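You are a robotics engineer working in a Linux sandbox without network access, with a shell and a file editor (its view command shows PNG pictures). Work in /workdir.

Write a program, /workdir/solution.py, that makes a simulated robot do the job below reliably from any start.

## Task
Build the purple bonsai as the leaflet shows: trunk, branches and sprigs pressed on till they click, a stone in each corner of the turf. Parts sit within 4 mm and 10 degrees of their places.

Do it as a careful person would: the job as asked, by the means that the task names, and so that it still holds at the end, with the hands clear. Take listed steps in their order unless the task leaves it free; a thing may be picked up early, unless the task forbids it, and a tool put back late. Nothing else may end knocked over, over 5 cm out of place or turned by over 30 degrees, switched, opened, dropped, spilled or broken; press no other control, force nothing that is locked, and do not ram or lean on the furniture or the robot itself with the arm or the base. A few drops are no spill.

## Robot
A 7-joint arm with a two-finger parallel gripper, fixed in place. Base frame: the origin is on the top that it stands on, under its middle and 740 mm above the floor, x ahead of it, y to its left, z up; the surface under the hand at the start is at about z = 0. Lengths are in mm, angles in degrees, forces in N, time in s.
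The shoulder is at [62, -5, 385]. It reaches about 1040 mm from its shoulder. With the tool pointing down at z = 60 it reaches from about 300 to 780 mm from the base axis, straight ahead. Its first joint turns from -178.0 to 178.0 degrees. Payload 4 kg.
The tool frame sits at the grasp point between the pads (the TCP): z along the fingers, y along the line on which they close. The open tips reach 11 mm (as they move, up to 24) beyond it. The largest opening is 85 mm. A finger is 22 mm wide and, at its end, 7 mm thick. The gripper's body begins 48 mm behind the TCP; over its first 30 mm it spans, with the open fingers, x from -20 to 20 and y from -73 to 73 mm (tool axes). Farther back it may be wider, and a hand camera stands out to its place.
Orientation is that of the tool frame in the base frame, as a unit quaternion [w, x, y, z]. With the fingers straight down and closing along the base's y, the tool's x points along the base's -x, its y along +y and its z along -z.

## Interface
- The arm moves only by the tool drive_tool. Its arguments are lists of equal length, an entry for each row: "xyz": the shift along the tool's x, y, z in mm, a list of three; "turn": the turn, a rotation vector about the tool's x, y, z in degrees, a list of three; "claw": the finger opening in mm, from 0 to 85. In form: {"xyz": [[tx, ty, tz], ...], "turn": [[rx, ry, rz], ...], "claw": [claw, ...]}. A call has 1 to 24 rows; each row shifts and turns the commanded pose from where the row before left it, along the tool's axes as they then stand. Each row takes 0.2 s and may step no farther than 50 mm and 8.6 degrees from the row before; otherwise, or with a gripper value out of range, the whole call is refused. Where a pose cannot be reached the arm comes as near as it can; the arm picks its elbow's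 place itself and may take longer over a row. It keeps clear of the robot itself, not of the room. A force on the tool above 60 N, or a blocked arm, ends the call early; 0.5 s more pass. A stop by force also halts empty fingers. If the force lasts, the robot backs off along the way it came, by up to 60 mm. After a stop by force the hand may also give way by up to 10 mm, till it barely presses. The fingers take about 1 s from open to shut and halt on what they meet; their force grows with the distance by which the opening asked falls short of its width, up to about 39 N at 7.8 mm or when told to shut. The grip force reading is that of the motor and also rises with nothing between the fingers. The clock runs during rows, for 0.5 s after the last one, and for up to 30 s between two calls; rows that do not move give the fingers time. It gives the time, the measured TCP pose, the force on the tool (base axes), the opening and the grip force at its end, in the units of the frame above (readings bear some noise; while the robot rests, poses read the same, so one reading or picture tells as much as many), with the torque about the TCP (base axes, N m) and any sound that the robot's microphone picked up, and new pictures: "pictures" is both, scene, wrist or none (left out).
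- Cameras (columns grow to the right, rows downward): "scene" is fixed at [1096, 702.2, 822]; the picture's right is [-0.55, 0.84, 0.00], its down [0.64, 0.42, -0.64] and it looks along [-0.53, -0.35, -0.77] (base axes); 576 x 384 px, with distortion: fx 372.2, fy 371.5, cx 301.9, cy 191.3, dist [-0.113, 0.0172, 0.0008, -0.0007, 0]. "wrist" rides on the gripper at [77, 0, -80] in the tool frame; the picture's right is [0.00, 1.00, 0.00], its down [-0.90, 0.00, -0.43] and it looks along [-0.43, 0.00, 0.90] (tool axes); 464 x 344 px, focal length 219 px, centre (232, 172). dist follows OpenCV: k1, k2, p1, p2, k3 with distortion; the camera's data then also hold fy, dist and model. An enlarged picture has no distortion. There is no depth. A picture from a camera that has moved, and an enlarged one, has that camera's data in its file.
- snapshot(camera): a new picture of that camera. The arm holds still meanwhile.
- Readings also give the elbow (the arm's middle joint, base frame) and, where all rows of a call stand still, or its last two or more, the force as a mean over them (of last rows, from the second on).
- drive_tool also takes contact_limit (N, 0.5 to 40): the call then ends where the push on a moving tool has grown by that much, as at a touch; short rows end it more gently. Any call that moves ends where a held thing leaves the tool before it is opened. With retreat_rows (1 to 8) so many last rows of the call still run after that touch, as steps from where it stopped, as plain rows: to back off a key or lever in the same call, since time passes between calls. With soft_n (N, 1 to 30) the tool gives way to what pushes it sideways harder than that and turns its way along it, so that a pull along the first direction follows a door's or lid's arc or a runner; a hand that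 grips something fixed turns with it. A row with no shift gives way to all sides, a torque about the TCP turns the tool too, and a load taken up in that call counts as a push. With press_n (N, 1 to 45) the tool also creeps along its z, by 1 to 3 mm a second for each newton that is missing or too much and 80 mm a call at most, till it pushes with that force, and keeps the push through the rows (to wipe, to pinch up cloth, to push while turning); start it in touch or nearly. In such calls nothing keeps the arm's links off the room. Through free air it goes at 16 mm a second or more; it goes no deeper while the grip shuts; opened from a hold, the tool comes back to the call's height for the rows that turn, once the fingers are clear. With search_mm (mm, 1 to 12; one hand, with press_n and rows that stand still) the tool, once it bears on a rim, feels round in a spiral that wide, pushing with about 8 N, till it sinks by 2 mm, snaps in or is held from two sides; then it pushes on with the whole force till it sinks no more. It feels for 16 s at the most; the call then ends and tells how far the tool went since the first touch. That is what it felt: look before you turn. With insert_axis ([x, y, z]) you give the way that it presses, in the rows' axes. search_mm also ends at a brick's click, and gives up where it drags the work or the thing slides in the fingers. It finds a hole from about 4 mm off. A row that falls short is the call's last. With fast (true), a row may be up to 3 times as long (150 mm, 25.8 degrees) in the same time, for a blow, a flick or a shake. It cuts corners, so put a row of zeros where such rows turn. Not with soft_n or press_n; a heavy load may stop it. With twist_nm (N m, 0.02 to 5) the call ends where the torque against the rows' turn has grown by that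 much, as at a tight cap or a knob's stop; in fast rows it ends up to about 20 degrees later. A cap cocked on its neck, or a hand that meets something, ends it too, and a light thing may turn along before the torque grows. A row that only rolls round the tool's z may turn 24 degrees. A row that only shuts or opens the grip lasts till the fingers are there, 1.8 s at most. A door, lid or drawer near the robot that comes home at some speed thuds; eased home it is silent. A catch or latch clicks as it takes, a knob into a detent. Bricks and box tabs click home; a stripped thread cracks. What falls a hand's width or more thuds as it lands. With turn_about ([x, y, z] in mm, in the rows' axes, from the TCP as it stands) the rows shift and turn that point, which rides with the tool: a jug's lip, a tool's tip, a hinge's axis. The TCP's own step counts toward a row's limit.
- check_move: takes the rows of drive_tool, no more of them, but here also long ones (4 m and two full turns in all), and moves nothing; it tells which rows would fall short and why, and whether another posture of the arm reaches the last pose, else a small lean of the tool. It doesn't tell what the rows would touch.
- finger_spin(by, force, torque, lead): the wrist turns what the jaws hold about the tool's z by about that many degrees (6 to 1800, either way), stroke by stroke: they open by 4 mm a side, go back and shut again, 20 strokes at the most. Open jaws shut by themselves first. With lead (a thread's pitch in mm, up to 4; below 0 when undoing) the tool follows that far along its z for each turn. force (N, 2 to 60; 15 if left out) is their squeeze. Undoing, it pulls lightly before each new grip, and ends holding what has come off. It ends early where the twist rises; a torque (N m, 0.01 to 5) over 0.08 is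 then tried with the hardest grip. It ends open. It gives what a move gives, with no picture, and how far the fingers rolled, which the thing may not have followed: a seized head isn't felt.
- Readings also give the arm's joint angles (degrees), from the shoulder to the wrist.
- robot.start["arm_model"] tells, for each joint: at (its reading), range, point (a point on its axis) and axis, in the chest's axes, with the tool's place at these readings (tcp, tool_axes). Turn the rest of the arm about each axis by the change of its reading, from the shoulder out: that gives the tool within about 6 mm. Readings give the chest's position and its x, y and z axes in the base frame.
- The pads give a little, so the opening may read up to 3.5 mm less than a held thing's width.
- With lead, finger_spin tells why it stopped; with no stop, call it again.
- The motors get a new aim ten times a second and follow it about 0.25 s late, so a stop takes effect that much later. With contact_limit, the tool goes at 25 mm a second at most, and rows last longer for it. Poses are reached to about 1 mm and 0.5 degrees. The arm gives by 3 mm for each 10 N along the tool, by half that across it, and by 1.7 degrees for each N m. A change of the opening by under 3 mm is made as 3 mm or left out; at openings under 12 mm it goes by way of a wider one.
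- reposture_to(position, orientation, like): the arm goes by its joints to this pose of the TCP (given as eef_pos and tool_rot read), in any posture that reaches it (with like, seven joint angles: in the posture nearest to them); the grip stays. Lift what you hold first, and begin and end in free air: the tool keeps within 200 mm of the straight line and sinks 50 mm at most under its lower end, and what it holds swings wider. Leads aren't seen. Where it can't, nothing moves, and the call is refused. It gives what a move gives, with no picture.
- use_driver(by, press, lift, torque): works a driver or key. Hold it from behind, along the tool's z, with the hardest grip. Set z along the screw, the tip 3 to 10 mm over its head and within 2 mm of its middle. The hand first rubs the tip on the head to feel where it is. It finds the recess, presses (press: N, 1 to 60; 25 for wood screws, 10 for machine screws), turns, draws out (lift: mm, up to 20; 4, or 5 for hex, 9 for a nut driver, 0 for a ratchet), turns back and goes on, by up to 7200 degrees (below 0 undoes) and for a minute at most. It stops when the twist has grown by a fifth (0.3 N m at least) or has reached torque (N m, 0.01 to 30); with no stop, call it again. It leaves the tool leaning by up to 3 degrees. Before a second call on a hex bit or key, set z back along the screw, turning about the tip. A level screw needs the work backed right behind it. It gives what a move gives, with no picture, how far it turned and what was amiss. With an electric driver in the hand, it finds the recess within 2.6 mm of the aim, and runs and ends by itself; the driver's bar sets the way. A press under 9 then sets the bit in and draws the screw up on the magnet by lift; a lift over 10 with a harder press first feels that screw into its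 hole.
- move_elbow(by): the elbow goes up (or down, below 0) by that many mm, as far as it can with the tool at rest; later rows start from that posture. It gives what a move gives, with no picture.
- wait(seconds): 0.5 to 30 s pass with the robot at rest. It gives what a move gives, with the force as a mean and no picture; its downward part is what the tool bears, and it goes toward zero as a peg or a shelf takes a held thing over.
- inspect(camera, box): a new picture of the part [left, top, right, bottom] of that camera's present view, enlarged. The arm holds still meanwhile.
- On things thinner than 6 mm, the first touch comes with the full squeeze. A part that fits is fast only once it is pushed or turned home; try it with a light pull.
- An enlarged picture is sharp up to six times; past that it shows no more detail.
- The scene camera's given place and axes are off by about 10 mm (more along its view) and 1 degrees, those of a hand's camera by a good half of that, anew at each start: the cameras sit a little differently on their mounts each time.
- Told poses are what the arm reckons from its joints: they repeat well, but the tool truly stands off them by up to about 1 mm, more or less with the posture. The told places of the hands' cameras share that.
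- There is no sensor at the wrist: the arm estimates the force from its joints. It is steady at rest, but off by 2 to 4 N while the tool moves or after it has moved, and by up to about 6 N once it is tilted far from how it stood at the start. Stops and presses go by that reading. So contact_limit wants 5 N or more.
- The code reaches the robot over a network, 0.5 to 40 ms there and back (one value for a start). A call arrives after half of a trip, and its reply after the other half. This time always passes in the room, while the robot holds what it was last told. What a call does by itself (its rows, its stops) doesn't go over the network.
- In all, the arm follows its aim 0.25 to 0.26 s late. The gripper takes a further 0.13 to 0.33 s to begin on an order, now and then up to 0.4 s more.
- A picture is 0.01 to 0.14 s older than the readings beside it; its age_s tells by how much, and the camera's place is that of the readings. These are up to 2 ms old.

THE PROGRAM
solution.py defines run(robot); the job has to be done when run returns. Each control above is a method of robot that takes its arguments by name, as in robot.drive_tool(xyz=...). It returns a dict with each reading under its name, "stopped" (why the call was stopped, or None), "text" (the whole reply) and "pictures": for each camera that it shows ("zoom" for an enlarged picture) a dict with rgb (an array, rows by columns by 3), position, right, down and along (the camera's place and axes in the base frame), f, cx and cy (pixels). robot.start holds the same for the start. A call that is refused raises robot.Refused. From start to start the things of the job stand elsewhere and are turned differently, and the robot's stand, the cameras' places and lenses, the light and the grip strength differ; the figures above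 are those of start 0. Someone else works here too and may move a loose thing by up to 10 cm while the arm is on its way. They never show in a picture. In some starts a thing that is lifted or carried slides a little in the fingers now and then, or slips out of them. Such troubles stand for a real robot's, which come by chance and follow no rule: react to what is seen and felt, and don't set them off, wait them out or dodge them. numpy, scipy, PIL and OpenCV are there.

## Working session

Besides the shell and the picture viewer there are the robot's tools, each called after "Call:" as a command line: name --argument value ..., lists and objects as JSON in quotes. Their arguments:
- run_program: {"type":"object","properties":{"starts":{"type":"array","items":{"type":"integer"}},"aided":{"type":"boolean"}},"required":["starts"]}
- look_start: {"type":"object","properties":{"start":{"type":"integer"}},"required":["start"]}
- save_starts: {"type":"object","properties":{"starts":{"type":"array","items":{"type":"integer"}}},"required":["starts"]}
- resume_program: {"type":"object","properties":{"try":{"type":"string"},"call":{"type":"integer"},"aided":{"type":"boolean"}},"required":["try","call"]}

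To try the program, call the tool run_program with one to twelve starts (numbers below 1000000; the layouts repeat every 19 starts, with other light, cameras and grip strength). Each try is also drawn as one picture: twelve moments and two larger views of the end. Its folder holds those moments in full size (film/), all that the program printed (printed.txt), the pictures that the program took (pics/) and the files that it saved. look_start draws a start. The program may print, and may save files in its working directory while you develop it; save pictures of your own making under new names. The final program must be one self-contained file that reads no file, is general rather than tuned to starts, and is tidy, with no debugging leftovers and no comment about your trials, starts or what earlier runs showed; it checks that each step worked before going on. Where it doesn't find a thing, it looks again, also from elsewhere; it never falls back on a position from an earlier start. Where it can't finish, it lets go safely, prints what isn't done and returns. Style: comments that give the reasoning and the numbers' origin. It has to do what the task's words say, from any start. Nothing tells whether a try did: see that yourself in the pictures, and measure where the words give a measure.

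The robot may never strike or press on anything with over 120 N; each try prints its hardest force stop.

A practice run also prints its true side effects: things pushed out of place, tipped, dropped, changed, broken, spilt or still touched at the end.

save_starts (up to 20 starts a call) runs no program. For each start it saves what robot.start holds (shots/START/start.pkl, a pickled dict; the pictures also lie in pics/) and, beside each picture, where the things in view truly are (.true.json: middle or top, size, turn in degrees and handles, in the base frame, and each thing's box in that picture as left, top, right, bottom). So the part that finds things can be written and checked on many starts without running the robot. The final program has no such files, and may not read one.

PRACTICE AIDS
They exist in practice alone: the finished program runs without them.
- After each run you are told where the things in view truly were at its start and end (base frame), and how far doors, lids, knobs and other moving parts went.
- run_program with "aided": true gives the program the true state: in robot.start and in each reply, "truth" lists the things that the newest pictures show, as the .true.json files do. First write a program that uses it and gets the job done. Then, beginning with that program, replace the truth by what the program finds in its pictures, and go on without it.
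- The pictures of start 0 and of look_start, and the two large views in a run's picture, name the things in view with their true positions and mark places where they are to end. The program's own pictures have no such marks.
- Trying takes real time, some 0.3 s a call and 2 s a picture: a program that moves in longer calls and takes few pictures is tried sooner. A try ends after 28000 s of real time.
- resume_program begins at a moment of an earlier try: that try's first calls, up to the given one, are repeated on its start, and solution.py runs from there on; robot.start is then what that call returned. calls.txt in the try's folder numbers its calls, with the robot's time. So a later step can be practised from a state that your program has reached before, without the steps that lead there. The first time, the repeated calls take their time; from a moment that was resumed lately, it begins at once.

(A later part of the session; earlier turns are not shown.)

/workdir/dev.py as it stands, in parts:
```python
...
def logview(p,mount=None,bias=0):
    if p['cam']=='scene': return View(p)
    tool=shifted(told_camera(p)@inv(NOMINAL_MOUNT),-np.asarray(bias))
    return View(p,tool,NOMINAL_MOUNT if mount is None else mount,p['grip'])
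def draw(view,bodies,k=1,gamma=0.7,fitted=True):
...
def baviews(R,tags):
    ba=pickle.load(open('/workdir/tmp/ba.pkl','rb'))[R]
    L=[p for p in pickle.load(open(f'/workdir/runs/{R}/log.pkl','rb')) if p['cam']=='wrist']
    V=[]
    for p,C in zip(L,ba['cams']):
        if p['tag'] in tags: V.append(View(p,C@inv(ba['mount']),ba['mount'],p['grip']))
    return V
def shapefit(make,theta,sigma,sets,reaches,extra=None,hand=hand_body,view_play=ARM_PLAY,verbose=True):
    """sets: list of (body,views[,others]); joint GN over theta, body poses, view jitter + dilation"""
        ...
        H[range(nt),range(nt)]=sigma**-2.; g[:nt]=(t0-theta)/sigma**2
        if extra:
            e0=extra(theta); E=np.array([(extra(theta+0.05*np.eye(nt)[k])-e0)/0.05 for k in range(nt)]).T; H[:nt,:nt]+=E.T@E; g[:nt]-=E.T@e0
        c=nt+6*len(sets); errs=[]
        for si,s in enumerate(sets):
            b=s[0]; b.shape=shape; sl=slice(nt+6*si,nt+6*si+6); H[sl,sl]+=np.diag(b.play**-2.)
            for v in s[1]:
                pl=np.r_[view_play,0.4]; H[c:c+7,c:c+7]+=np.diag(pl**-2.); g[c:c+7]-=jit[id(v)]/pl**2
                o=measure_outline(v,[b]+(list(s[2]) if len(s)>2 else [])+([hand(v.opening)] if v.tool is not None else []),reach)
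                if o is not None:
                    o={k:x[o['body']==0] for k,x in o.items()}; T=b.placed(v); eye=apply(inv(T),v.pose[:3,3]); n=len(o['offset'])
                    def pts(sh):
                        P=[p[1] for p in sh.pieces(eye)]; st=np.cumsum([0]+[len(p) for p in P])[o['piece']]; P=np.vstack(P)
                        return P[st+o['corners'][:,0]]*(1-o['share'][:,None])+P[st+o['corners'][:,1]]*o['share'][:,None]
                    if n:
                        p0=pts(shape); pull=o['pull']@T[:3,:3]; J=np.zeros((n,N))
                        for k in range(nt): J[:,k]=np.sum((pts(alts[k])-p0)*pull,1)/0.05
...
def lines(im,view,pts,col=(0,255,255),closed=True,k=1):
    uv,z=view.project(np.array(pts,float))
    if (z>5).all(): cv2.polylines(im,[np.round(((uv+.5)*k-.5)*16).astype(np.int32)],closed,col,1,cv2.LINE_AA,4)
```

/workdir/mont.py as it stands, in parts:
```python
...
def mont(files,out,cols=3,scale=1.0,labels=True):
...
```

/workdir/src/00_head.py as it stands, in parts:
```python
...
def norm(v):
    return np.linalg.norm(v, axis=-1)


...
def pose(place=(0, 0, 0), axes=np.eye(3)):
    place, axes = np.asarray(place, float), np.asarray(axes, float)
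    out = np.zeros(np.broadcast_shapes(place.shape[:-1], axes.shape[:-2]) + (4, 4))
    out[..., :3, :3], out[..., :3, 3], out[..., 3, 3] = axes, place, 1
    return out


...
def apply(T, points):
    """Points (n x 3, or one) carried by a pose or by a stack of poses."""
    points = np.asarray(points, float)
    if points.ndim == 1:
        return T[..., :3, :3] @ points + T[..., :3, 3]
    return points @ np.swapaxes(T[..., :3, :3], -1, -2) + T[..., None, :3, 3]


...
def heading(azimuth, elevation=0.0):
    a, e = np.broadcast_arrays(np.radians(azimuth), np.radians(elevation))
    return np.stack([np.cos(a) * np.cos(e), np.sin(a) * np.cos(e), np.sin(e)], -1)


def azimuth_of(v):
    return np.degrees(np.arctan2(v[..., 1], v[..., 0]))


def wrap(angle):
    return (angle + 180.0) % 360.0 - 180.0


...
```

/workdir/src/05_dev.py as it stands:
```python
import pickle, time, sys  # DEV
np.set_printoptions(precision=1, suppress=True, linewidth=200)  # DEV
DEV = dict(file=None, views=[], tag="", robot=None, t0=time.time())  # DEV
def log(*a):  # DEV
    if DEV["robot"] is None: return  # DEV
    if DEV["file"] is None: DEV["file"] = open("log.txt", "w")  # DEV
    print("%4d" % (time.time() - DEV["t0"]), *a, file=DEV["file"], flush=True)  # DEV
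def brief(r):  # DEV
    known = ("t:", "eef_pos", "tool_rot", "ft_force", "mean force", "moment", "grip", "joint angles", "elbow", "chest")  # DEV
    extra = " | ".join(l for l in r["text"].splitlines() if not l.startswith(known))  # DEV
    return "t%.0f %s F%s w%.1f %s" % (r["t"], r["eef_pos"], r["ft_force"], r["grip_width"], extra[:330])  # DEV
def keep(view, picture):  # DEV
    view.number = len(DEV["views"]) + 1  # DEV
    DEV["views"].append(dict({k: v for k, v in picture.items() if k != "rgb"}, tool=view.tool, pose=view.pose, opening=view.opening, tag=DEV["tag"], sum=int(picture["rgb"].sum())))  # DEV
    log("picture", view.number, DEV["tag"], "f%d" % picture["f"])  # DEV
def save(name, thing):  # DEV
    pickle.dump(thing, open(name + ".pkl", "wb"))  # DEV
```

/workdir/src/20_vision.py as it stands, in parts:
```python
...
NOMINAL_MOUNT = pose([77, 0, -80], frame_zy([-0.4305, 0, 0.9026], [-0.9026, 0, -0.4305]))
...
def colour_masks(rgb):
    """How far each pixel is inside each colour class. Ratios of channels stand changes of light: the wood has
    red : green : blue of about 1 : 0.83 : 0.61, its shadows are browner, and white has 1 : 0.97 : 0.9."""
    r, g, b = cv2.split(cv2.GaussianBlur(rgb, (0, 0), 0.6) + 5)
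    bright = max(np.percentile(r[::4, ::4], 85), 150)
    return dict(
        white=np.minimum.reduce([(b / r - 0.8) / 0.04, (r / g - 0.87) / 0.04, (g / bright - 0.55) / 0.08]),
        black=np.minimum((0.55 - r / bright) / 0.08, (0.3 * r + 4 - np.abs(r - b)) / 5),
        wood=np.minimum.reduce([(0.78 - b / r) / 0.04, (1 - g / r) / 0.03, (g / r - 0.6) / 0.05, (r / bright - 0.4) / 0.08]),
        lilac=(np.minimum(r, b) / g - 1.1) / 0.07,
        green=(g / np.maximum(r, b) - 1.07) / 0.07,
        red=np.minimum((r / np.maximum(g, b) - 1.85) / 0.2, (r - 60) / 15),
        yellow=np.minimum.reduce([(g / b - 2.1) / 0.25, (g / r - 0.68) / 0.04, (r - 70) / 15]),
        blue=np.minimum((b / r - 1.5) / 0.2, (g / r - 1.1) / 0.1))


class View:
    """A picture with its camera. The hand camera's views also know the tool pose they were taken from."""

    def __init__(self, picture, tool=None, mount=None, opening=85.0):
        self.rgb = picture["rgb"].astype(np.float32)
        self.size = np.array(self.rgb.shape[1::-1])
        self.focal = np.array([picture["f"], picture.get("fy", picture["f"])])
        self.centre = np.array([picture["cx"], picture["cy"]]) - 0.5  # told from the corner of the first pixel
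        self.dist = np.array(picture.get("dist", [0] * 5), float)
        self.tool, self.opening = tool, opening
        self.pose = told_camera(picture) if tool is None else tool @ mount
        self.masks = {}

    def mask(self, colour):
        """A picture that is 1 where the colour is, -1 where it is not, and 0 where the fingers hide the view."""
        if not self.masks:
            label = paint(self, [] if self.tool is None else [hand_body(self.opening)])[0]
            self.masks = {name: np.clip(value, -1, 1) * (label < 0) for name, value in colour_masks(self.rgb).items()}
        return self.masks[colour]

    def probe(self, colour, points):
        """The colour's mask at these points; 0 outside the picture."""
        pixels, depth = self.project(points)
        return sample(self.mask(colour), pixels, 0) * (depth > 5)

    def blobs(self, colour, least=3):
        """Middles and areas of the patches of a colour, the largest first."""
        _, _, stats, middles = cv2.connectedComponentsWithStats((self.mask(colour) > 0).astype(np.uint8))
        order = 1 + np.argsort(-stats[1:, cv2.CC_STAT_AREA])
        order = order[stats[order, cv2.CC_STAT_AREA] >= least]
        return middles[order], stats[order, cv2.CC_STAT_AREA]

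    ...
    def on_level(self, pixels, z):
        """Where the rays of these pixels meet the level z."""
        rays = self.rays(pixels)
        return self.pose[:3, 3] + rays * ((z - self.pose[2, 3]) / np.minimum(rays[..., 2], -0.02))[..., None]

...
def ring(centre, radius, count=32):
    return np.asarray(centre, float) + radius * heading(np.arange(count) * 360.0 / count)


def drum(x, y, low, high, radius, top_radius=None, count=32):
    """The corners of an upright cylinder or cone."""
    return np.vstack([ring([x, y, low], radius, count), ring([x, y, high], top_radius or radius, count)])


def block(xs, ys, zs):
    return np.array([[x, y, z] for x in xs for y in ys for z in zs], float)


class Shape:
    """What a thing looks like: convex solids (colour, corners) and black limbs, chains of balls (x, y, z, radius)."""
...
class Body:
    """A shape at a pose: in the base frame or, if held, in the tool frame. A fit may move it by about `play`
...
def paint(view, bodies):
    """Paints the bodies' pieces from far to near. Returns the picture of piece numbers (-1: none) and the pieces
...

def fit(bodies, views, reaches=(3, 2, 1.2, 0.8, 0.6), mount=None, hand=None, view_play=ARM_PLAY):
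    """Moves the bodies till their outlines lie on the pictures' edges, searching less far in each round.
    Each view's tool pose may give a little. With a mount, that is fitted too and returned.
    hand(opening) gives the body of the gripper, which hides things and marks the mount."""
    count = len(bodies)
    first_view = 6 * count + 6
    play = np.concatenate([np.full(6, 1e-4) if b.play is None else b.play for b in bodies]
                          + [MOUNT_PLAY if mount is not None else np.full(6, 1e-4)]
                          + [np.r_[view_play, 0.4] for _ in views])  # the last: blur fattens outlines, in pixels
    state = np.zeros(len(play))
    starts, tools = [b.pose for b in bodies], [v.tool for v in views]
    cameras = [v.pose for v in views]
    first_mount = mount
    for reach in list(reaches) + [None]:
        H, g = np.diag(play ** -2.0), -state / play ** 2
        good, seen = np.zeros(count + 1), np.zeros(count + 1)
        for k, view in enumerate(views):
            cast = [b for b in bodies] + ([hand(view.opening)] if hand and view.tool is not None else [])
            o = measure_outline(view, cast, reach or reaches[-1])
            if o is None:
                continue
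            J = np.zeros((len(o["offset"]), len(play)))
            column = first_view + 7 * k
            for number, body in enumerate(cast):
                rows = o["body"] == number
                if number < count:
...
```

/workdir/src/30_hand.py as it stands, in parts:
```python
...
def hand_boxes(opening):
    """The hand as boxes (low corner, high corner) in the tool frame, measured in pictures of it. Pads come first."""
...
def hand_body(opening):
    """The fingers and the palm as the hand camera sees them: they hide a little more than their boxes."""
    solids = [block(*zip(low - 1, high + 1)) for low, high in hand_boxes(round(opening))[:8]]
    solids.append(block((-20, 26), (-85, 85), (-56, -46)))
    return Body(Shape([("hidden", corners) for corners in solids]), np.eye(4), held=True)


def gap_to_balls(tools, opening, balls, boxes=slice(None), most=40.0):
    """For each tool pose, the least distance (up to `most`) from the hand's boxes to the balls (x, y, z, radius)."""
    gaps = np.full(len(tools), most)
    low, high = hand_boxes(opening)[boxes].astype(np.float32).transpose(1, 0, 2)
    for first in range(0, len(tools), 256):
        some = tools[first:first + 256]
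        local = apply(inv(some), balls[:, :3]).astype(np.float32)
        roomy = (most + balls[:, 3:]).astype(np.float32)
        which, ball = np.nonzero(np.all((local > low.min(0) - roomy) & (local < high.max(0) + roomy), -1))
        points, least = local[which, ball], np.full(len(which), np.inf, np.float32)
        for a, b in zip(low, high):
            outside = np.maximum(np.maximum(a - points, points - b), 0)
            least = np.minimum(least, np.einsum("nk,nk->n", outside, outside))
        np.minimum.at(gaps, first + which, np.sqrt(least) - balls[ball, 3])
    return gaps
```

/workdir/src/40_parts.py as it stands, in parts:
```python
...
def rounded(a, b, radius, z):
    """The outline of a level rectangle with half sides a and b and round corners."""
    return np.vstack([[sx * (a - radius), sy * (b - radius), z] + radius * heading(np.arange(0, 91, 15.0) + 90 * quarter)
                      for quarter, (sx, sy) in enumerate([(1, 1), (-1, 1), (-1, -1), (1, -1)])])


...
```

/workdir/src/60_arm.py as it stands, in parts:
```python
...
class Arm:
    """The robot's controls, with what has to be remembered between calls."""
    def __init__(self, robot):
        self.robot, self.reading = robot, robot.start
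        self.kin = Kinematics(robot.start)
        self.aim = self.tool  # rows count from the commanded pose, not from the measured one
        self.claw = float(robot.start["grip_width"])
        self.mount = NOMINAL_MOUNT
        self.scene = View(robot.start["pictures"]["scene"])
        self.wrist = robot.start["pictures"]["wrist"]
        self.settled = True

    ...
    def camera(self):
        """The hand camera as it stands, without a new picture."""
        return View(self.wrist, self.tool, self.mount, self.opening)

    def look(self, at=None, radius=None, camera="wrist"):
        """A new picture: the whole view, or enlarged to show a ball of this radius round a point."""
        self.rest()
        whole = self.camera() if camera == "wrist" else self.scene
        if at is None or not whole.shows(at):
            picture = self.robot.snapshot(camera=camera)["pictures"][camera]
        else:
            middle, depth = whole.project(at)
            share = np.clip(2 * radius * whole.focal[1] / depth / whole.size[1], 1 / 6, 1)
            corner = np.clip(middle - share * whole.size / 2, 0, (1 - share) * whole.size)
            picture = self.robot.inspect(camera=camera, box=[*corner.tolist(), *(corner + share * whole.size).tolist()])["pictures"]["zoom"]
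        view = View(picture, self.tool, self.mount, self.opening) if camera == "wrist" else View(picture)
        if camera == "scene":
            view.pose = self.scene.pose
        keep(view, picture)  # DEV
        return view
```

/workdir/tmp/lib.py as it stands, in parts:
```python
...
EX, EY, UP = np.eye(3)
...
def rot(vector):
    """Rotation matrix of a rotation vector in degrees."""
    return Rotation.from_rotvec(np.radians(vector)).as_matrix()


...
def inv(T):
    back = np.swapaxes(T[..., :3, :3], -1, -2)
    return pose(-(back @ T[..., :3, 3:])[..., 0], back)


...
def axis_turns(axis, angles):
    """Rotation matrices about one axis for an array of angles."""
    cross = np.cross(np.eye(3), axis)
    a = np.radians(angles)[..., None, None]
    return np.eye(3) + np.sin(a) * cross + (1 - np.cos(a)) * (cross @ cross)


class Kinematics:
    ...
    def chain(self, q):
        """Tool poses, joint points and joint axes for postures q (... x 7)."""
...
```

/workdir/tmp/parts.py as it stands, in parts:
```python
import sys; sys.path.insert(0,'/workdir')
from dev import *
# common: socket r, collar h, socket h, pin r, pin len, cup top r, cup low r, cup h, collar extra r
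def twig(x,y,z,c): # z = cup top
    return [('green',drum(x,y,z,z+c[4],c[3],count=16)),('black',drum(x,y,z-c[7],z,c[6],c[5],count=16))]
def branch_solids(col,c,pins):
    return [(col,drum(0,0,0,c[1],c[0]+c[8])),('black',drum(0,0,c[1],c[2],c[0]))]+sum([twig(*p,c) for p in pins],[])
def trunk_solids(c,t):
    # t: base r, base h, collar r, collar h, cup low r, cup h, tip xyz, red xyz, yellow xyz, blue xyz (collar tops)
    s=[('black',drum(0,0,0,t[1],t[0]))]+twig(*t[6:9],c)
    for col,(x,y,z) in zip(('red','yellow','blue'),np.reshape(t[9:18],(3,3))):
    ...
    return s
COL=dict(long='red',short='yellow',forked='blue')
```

```bash
cd /workdir && cat > src/70_find.py <<'EOF'
# ---------------------------------------------------------------- finding things
# A thing is first found by probes, points that should (weight > 0) or should not show a colour; then its outline is fitted.

def probe_score(poses, probes, views):
    return sum(weight * view.probe(colour, apply(poses, points)).mean(-1) for view in views for colour, points, weight in probes)


def climb(poses, rate, play, pivot=np.zeros(3), seeds=8, rounds=7, tries=50):
    """Betters the best of these poses by ever smaller random steps. Returns poses and scores, the best first."""
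    random = np.random.default_rng(0)
    scores = np.concatenate([rate(poses[k:k + 4000]) for k in range(0, len(poses), 4000)])
    poses = poses[np.argsort(-scores)[:seeds]]
    for k in range(rounds):
        six = random.normal(size=(len(poses), tries, 6)) * play * 0.7 ** k
        six[:, 0] = 0
        turns = rot(six[..., 3:].reshape(-1, 3)).reshape(len(poses), tries, 3, 3) @ poses[:, None, :3, :3]
        tried = pose(apply(poses, pivot)[:, None] + six[..., :3] - turns @ pivot, turns)
        scores = rate(tried.reshape(-1, 4, 4)).reshape(len(poses), tries)
        poses, scores = tried[np.arange(len(poses)), scores.argmax(1)], scores.max(1)
    order = np.argsort(-scores)
    return poses[order], scores[order]


def level_poses(places, turn_step):
    """Upright poses at each of these places, turned every way."""
    turns = axis_turns(UP, np.arange(0, 360, turn_step))
    return pose(np.reshape(places, (-1, 1, 3)), turns).reshape(-1, 4, 4)


def around(place, reach, step):
    ticks = np.arange(-reach, reach + 1, step)
    return place + block(ticks, ticks, [0])


def sheet(across, up):
    """Points on the leaflet, which leans back. Its origin is the middle of its lower edge; it faces -y."""
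    return block(across, [0], up) @ np.array([EX, EY, heading(90, LEAFLET_SLOPE)])


LEAFLET_WIDTH, LEAFLET_HEIGHT, LEAFLET_SLOPE = 408.0, 318.0, 73.0
LEAFLET = Shape([("white", sheet((-LEAFLET_WIDTH / 2, LEAFLET_WIDTH / 2), (0, LEAFLET_HEIGHT)))])
LEAFLET_PROBES = [("white", sheet(np.linspace(-190, 190, 9), np.linspace(14, 304, 7)), 1.0),
                  ("white", np.vstack([sheet((-220, 220), np.linspace(0, 318, 7)), sheet(np.linspace(-204, 204, 9), (-16, 334))]), -0.7)]
PLANTER_PROBES = [("green", block(np.linspace(-88, 88, 8), (-42, -26, 26, 42), [60]), 1.0),
                  ("white", np.vstack([block(np.linspace(-100, 100, 9), (-65.5, 65.5), [RIM]), block((-110.5, 110.5), (-40, 0, 40), [RIM])]), 1.0),
                  ("green", rounded(125, 80, 20, RIM), -0.5)]
DISC_PROBES = [("green", block((-25, -21, -17), (-6, 0, 6), [64.6]), -1.0), ("green", block((17, 21, 25), (-6, 0, 6), [62]), 1.0)]


def find_upright(probes, views, colour, height, reach):
    """A big upright thing, near one of the largest patches of its colour (seen at about that height)."""
    places = []
    for view in views:
        middles, areas = view.blobs(colour, 60)
        places += [place * [1, 1, 0] for place in view.on_level(middles[:4], height) if 150 < norm(place[:2]) < 1100]
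    if not places:
        return None, -np.inf
    poses = level_poses([around(place, reach, reach / 2) for place in places], 12)
    poses, scores = climb(poses, lambda T: probe_score(T, probes, views), np.array([reach / 3, reach / 3, 0, 0, 0, 6]), seeds=16, rounds=9)
    return poses[0], scores[0] / len(views)


EOF
cat > tmp/z1.py <<'EOF'
from parts import *
ims=[]
for d in sorted(glob.glob('shots/*'),key=lambda s:int(s.split('/')[1])):
    S=pickle.load(open(d+'/start.pkl','rb')); v=View(S['pictures']['scene']); t0=time.time()
    Lf,s1=find_upright(LEAFLET_PROBES,[v],'white',150,100); P,s2=find_upright(PLANTER_PROBES,[v],'green',60,30)
    tr=[t for t in json.load(open(glob.glob(d+'/pics/*scene*.true.json')[0]))['things'] if 'planter' in t['name']][0]
    b=apply(inv(Lf),np.zeros(3))
    print(d[6:],'leaf %.2f az %.0f'%(s1,azimuth_of(Lf[:3,0])),'base at',b[:2].round(),'planter at',apply(inv(Lf),np.array(tr['centre']))[:2].round(),'| %.2f'%s2,(P[:2,3]-tr['centre'][:2]).round(),'%.0f'%(wrap(2*(azimuth_of(P[:3,0])-tr['yaw']))/2),'%.1f'%(time.time()-t0))
    im=v.rgb[...,::-1].astype(np.uint8).copy(); lines(im,v,apply(Lf,sheet((-204,204),(0,318))[[0,1,3,2]])); lines(im,v,apply(Lf,block((b[0]+120,b[0]-1160),(-470,230),[0])[[0,1,3,2]]),(255,255,0)); ims.append(im)
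mont(ims[:20],'tmp/m2.png',5,.66)
EOF
python3 tmp/z1.py
```

```text
0 leaf 0.99 az 176 base at [527.  52.] planter at [  24. -221.] | 2.50 [-9. 11.] 1 0.1
1 leaf 1.39 az 179 base at [541.  55.] planter at [  18. -184.] | 2.50 [10.  8.] 1 0.1
2 leaf 1.09 az 158 base at [484. 152.] planter at [  87. -270.] | 2.50 [18.  8.] 1 0.1
3 leaf 0.74 az 129 base at [518.  97.] planter at [ -17. -211.] | 2.39 [10. 12.] -0 0.1
4 leaf 1.64 az -179 base at [656.  23.] planter at [ 134. -211.] | 2.50 [10. -8.] 1 0.1
5 leaf 1.58 az 135 base at [634.  36.] planter at [  95. -186.] | 2.50 [ 11. -10.] -1 0.1
6 leaf 1.19 az 135 base at [554.  22.] planter at [  36. -220.] | 2.50 [  1. -19.] -1 0.1
7 leaf 1.04 az 136 base at [ 839. -213.] planter at [ 593. -718.] | 2.48 [0. 5.] 1 0.1
8 leaf 1.49 az -178 base at [520.   2.] planter at [ -12. -222.] | 2.47 [ 28. -10.] -1 0.1
9 leaf 1.42 az -179 base at [507.  12.] planter at [  78. -243.] | 2.49 [14. -7.] -0 0.1
10 leaf 1.41 az -177 base at [552. -68.] planter at [  25. -177.] | 2.42 [-15.  27.] -0 0.1
11 leaf 1.25 az -177 base at [509.  -2.] planter at [  12. -169.] | 2.45 [-16. -12.] 1 0.1
12 leaf 1.50 az 179 base at [531.  14.] planter at [  18. -239.] | 2.50 [  6. -17.] 1 0.1
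13 leaf 1.41 az -174 base at [522. -17.] planter at [ -63. -173.] | 2.39 [-7. -9.] 0 0.1
14 leaf 1.37 az 177 base at [599.  33.] planter at [  95. -238.] | 2.49 [-28. -21.] -1 0.1
15 leaf 1.41 az 179 base at [515.  61.] planter at [   0. -190.] | 2.50 [6. 1.] 0 0.1
16 leaf 1.41 az -180 base at [393.  -1.] planter at [-127. -241.] | 2.50 [-21. -17.] -1 0.1
17 leaf 1.37 az -179 base at [498.  -1.] planter at [ -65. -196.] | 2.50 [ 8. -7.] 0 0.1
18 leaf 1.48 az -131 base at [507. -69.] planter at [ -44. -192.] | 2.50 [17.  0.] -0 0.1
19 leaf 1.39 az 179 base at [567.  27.] planter at [  51. -221.] | 2.50 [9. 0.] 0 0.1
20 leaf 1.34 az 179 base at [490.  32.] planter at [ -32. -210.] | 2.50 [ 21. -25.] 0 0.1
21 leaf 1.32 az -178 base at [507.  19.] planter at [ -26. -205.] | 2.48 [-20.  14.] -0 0.1
22 leaf 1.51 az 131 base at [519.  52.] planter at [ -23. -243.] | 2.50 [-16.   4.] 1 0.1
24 leaf 1.52 az 135 base at [604.  -3.] planter at [  62. -216.] | 2.43 [-27.  -1.] 0 0.1
31 leaf 1.50 az 175 base at [475.  29.] planter at [ -22. -257.] | 2.50 [-41. -20.] 2 0.1
37 leaf 1.38 az -133 base at [460. -71.] planter at [ -87. -207.] | 2.50 [ -7. -36.] -0 0.1
38 leaf 1.42 az 179 base at [578.  19.] planter at [  63. -230.] | 2.50 [21. -6.] 1 0.1
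57 leaf 1.50 az 177 base at [568.  42.] planter at [  60. -221.] | 2.50 [28. -0.] -1 0.1
1000 leaf 1.51 az -179 base at [540.  14.] planter at [  18. -220.] | 2.50 [ 9. -3.] 2 0.1
1019 leaf 1.45 az 177 base at [536.  41.] planter at [  31. -229.] | 2.50 [ 24. -10.] -1 0.1
```

View /workdir/tmp/m2.png

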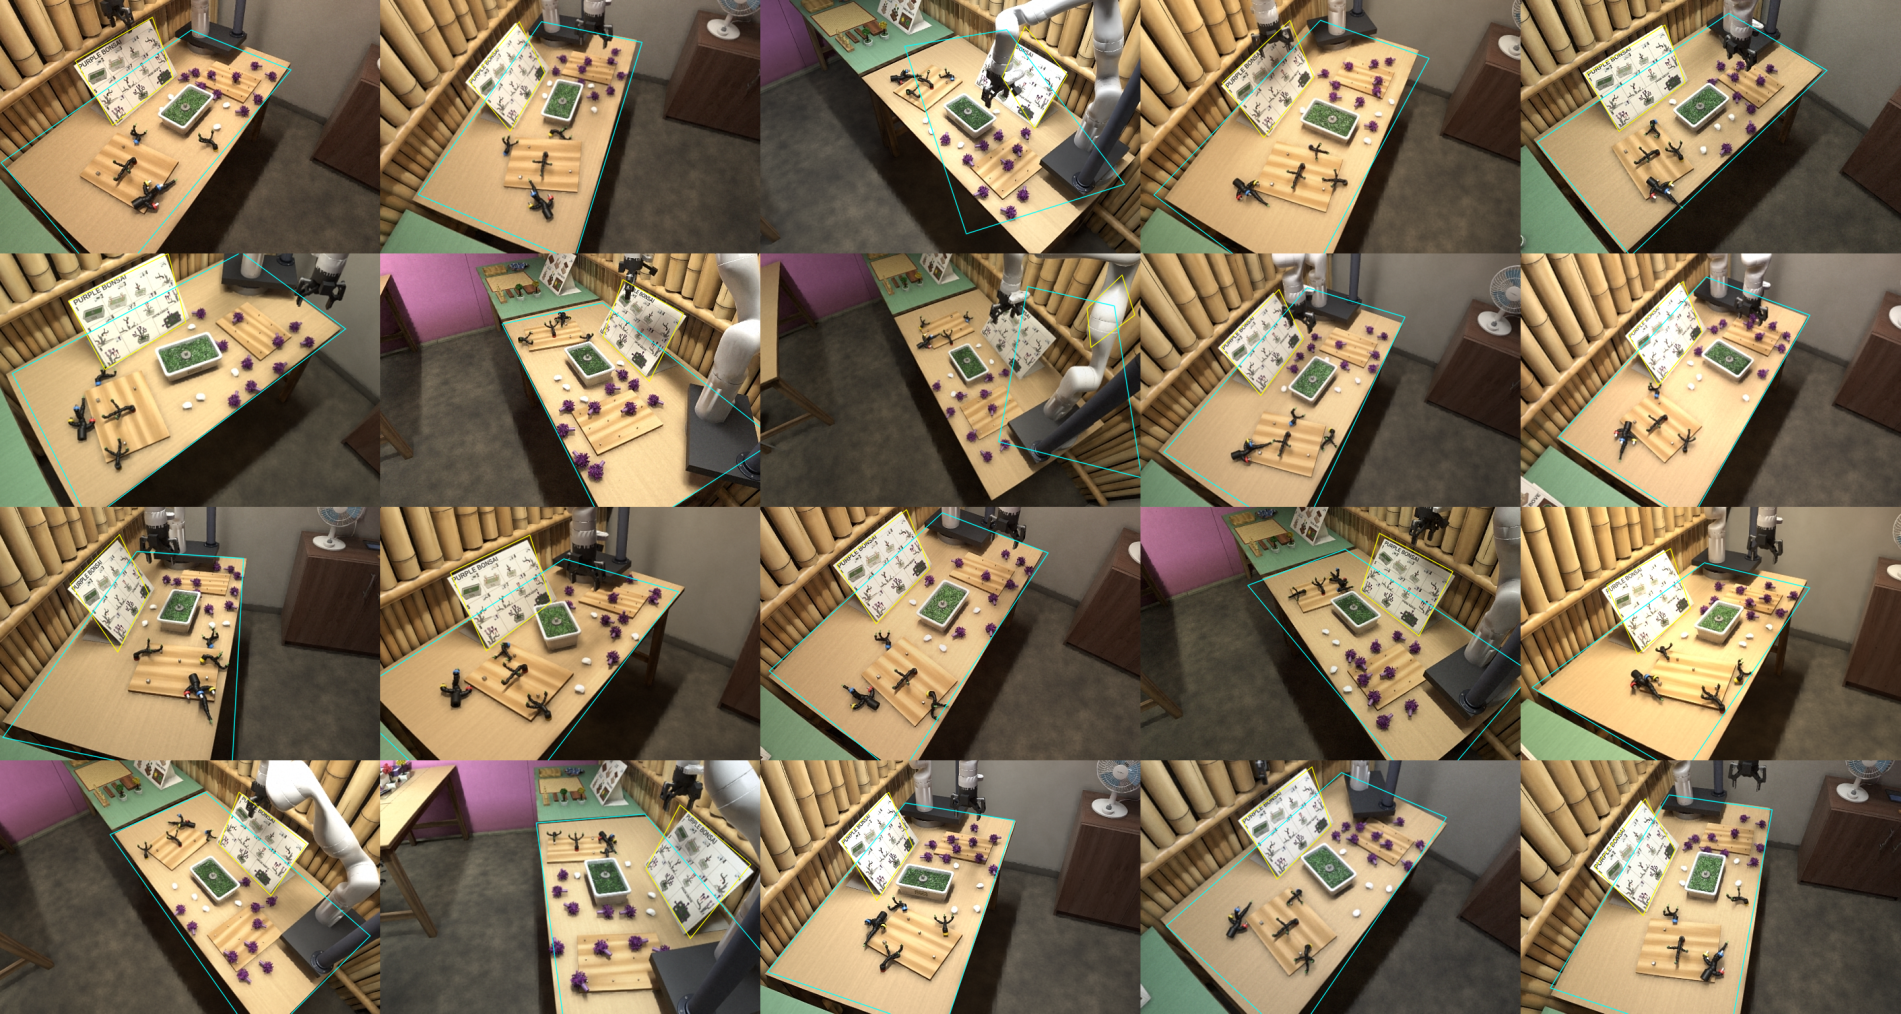

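```bash
cd /workdir && python3 - <<'EOF'
s=open('src/20_vision.py').read()
s=s.replace('''    """A picture with its camera. The hand camera's views also know the tool pose they were taken from."""

    def __init__(self, picture, tool=None, mount=None, opening=85.0):''','''    """A picture with its camera, and the body of the robot, which hides things in it. The hand camera's views
    also know the tool pose they were taken from."""

    def __init__(self, picture, screen, tool=None, mount=None):''')
s=s.replace("self.tool, self.opening = tool, opening","self.tool, self.screen = tool, screen")
s=s.replace("label = paint(self, [] if self.tool is None else [hand_body(self.opening)])[0]","label = paint(self, [self.screen])[0]").replace("0 where the fingers hide the view","0 where the robot hides the view")
s=s.replace("mount=None, hand=None, view_play","mount=None, view_play").replace('''returned.
    hand(opening) gives the body of the gripper, which hides things and marks the mount."""''','''returned."""''')
s=s.replace("cast = [b for b in bodies] + ([hand(view.opening)] if hand and view.tool is not None else [])","cast = [*bodies, view.screen]")
s=s.replace('''    return dict(
        white=np.minimum.reduce([(b / r - 0.8) / 0.04,''','''    warm = (b / r)[::4, ::4][(r > 0.6 * bright)[::4, ::4]]
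    warm = warm[(warm > 0.45) & (warm < 0.76)]
    pale = 1.25 * np.clip(np.median(warm) if warm.size > 300 else 0.62, 0.57, 0.68)  # between wood and white, in this light
    return dict(
        white=np.minimum.reduce([(b / r - pale) / 0.04,''').replace("(0.78 - b / r) / 0.04","(pale - b / r) / 0.04")
open('src/20_vision.py','w').write(s)
s=open('src/30_hand.py').read()
s=s.replace('''def gap_to_balls''','''def robot_body(kin, q, opening):
    """The whole robot as the scene camera sees it, with room for that camera's own error."""
    tool, points, _ = kin.chain(q)
    ball = np.vstack([drum(0, 0, -45, 45, 40, count=8), ring([0, 0, 0], 60, 8)])
    joints = [[60, 0, 140], points[1], points[3], points[5], tool[:3, 3] - 220 * tool[:3, 2]]
    solids = [np.vstack([ball + a, ball + b]) for a, b in zip(joints, joints[1:])]
    solids += [apply(tool, block(*zip(low - 3, high + 3))) for low, high in hand_boxes(round(opening))]
    solids += [block((-97, 123), (-135, 220), (50, 104)), drum(-55, 175, 100, 600, 35, count=8)]
    return Body(Shape([("hidden", corners) for corners in solids]), np.eye(4))


def gap_to_balls''')
open('src/30_hand.py','w').write(s)
s=open('src/60_arm.py').read()
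s=s.replace('''View(robot.start["pictures"]["scene"])''','''View(robot.start["pictures"]["scene"], robot_body(self.kin, self.joints, self.opening))''')
s=s.replace('''View(self.wrist, self.tool, self.mount, self.opening)''','''View(self.wrist, hand_body(self.opening), self.tool, self.mount)''')
s=s.replace('''        view = View(picture, self.tool, self.mount, self.opening) if camera == "wrist" else View(picture)
        if camera == "scene":
            view.pose = self.scene.pose
        keep(view, picture)  # DEV''','''        if camera == "wrist":
            view = View(picture, whole.screen, self.tool, self.mount)
        else:
            view = View(picture, robot_body(self.kin, self.joints, self.opening))
            view.pose = self.scene.pose
        keep(view, picture, self)  # DEV''')
open('src/60_arm.py','w').write(s)
s=open('src/05_dev.py').read()
s=s.replace("def keep(view, picture):","def keep(view, picture, arm):").replace("opening=view.opening,","opening=arm.opening, q=arm.joints, arm_tool=arm.tool,")
open('src/05_dev.py','w').write(s)
s=open('src/70_find.py').read()
a=s.index("LEAFLET_PROBES ="); b=s.index("PLANTER_PROBES =")
s=s[:a]+'''# The leaflet stands square to the table, so it also tells where the table's front edge and the wall are.
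FRONT_EDGE, WALL = -470.0, 230.0
LEAFLET_PROBES = [("white", sheet(np.linspace(-190, 190, 9), np.linspace(14, 304, 7)), 1.0),
                  ("white", np.vstack([sheet((-220, 220), np.linspace(0, 318, 7)), sheet(np.linspace(-204, 204, 9), (-16, 334))]), -0.7),
                  ("wood", block(np.linspace(-450, 450, 13), FRONT_EDGE + np.array([10, 30, 60]), [0]), 0.5),
                  ("wood", block(np.linspace(-450, 450, 13), FRONT_EDGE - np.array([10, 30, 60]), [0]), -0.5)]
'''+s[b:]
a=s.index("def find_upright")
s=s[:a]+'''def find_planter(views):
    """Near one of the largest green patches. Its two ends are not told apart yet."""
    places = [place * [1, 1, 0] for view in views for place in view.on_level(view.blobs("green", 60)[0][:4], 60)
              if 200 < norm(place[:2]) < 1000]
    if not places:
        return None
    poses, scores = climb(level_poses([around(place, 30, 15) for place in places], 12),
                          lambda T: probe_score(T, PLANTER_PROBES, views), np.array([10, 10, 0, 0, 0, 6]), seeds=16, rounds=9)
    return poses[0] if scores[0] > 1.2 else None


def find_leaflet(views, planter):
    """It stands within 400 mm of the planter and faces it."""
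    poses = level_poses(around(planter[:3, 3] * [1, 1, 0], 400, 40), 8)
    seen_from_it = apply(inv(poses), planter[:3, 3])
    poses = poses[(seen_from_it[:, 1] < -60) & (seen_from_it[:, 1] > FRONT_EDGE)]
    poses, scores = climb(poses, lambda T: probe_score(T, LEAFLET_PROBES, views), np.array([25, 25, 0, 0, 0, 4]), seeds=16, rounds=9)
    return poses[0] if scores[0] > 0.8 else None


'''
open('src/70_find.py','w').write(s)
s=open('dev.py').read()
s=s.replace("""    if p['cam']=='scene': return View(p)""","""    if p['cam']=='scene': return View(p,Body(Shape([]),np.eye(4)))""").replace("View(p,tool,NOMINAL_MOUNT if mount is None else mount,p['grip'])","View(p,hand_body(p['grip']),tool,NOMINAL_MOUNT if mount is None else mount)").replace("View(p,C@inv(ba['mount']),ba['mount'],p['grip'])","View(p,hand_body(p['grip']),C@inv(ba['mount']),ba['mount'])").replace("([hand(v.opening)] if v.tool is not None else [])","[v.screen]")
s+='''
class FakeRobot:
    def __init__(s,start): s.start=start
def start_arm(n): return Arm(FakeRobot(pickle.load(open(f'/workdir/shots/{n}/start.pkl','rb'))))
KIN=start_arm(0).kin
def truth(n):
    T={}
    for f in glob.glob(f'/workdir/shots/*/pics/*.true.json'):
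        if int(f.split('/')[3])%19==n%19:
            for t in json.load(open(f))['things']: T[(t['name'],tuple(t['centre']))]=t
    return list(T.values())
def runviews(R,mount=None,only=None):
    R=glob.glob(f'/workdir/runs/{R}*')[0] if not R.startswith('/') else R
    M=pickle.load(open(R+'/views.pkl','rb')); F=sorted([f for f in glob.glob(R+'/pics/*.png') if int(os.path.basename(f).split('_')[0])>0],key=lambda f:int(os.path.basename(f).split('_')[0])); V=[]
    for k,(m,f) in enumerate(zip(M,F)):
        if only is not None and k+1 not in only: V.append(None); continue
        p=dict(m,rgb=cv2.imread(f)[...,::-1])
        if m['tool'] is None: v=View(p,robot_body(KIN,m['q'],m['opening'])); v.pose=m['pose']
        else: v=View(p,hand_body(m['opening']),m['tool'],inv(m['tool'])@m['pose'] if mount is None else mount)
        v.tag=m['tag']; v.number=k+1; v.meta=m; V.append(v)
    return V
'''
open('dev.py','w').write(s)
EOF
cat > tmp/z1.py <<'EOF'
from parts import *
for n in sorted(int(d[6:]) for d in glob.glob('shots/*')):
    A=start_arm(n); V=[A.scene,A.camera()]; t0=time.time()
    P=find_planter(V[:1]); Lf=find_leaflet(V,P); tr=[t for t in truth(n) if 'planter' in t['name']][0]
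    print(n,n%19,'%.2f az %.0f'%(probe_score(Lf[None],LEAFLET_PROBES,V)[0],azimuth_of(Lf[:3,0])),apply(inv(Lf),np.zeros(3))[:2].round(),'%.1f'%(time.time()-t0),end=' | ')
sets=[]
for R in ['006_start0','006_start5','006_start10','006_start18']:
    V=baviews(R,('over','cal')); Lf=find_leaflet(V,find_planter(V)); sets.append((Body(None,Lf,[10,10,.001,.001,.001,3]),V))
def make(t): return Shape([('white',np.array([[x*t[0],y,z] for x in(-1,1) for y,z in((0,t[3]),(t[1],t[2]))]))])
t,sd=shapefit(make,[204,93,304,0],[10,20,20,3],sets,(20,15,10,8,6,4,3,2,2)); print(t,sd)
for b,V in sets:
    x=np.linspace(-300,300,30); y=np.arange(-520,-420,1.)
    pr=sum(v.probe('wood',apply(b.pose,block(x,y,[0]))).reshape(30,-1).mean(0) for v in V); print(azimuth_of(b.pose[:3,0]),apply(inv(b.pose),np.zeros(3)),'front',y[np.argmax(np.convolve(np.diff(pr),np.ones(5),'same'))])
EOF
python3 tmp/z1.py
```

```text
0 0 2.87 az 178 [535.  51.] 0.4 | 1 1 2.72 az -180 [533.  27.] 0.3 | 2 2 2.42 az -180 [515.  18.] 0.4 | 3 3 2.62 az 132 [520.  68.] 0.3 | 4 4 3.22 az -179 [646.   8.] 0.3 | 5 5 2.90 az 135 [628.  30.] 0.3 | 6 6 2.72 az 134 [602.  22.] 0.3 | 7 7 3.35 az -179 [523. -32.] 0.3 | 8 8 3.16 az -178 [519.  -2.] 0.3 | 9 9 3.35 az -180 [507.  16.] 0.3 | 10 10 2.43 az -178 [568. -57.] 0.3 | 11 11 2.79 az -179 [505.  24.] 0.3 | 12 12 2.74 az 178 [533.  22.] 0.3 | 13 13 2.84 az -175 [528. -21.] 0.3 | 14 14 2.76 az -180 [639.  11.] 0.3 | 15 15 2.59 az 180 [526.  47.] 0.3 | 16 16 2.27 az 178 [411.  16.] 0.4 | 17 17 2.94 az 180 [475.  17.] 0.3 | 18 18 2.85 az -135 [503. -44.] 0.3 | 19 0 2.91 az 179 [538.  32.] 0.4 | 20 1 2.35 az 180 [510.   1.] 0.3 | 21 2 2.77 az -179 [486.  28.] 0.3 | 22 3 2.68 az 135 [526.  26.] 0.3 | 24 5 2.74 az 136 [609.   7.] 0.3 | 31 12 3.18 az 178 [486.  13.] 0.3 | 37 18 2.27 az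 -134 [507. -62.] 0.3 | 38 0 2.91 az 180 [579.  12.] 0.3 | 57 0 2.72 az 180 [573.  23.] 0.3 | 1000 12 3.24 az 179 [547.  25.] 0.3 | 1019 12 2.84 az 178 [540.  28.] 0.3 | median err mm 0.20810387517767184 2789 dil -0.018796607680725087 jit [0.06 0.04 0.06 0.01 0.01 0.01]
[210.38 150.56 266.8    5.96] [0.21 0.57 0.47 0.4 ]
178.08385005506034 [530.98  49.48   0.  ] front -468.0
137.2181744224808 [600.33   9.15  -0.  ] front -455.0
-178.21419191025538 [528.55 -71.21  -0.  ] front -450.0
-130.70155397580268 [475.76 -54.41  -0.  ] front -466.0
```

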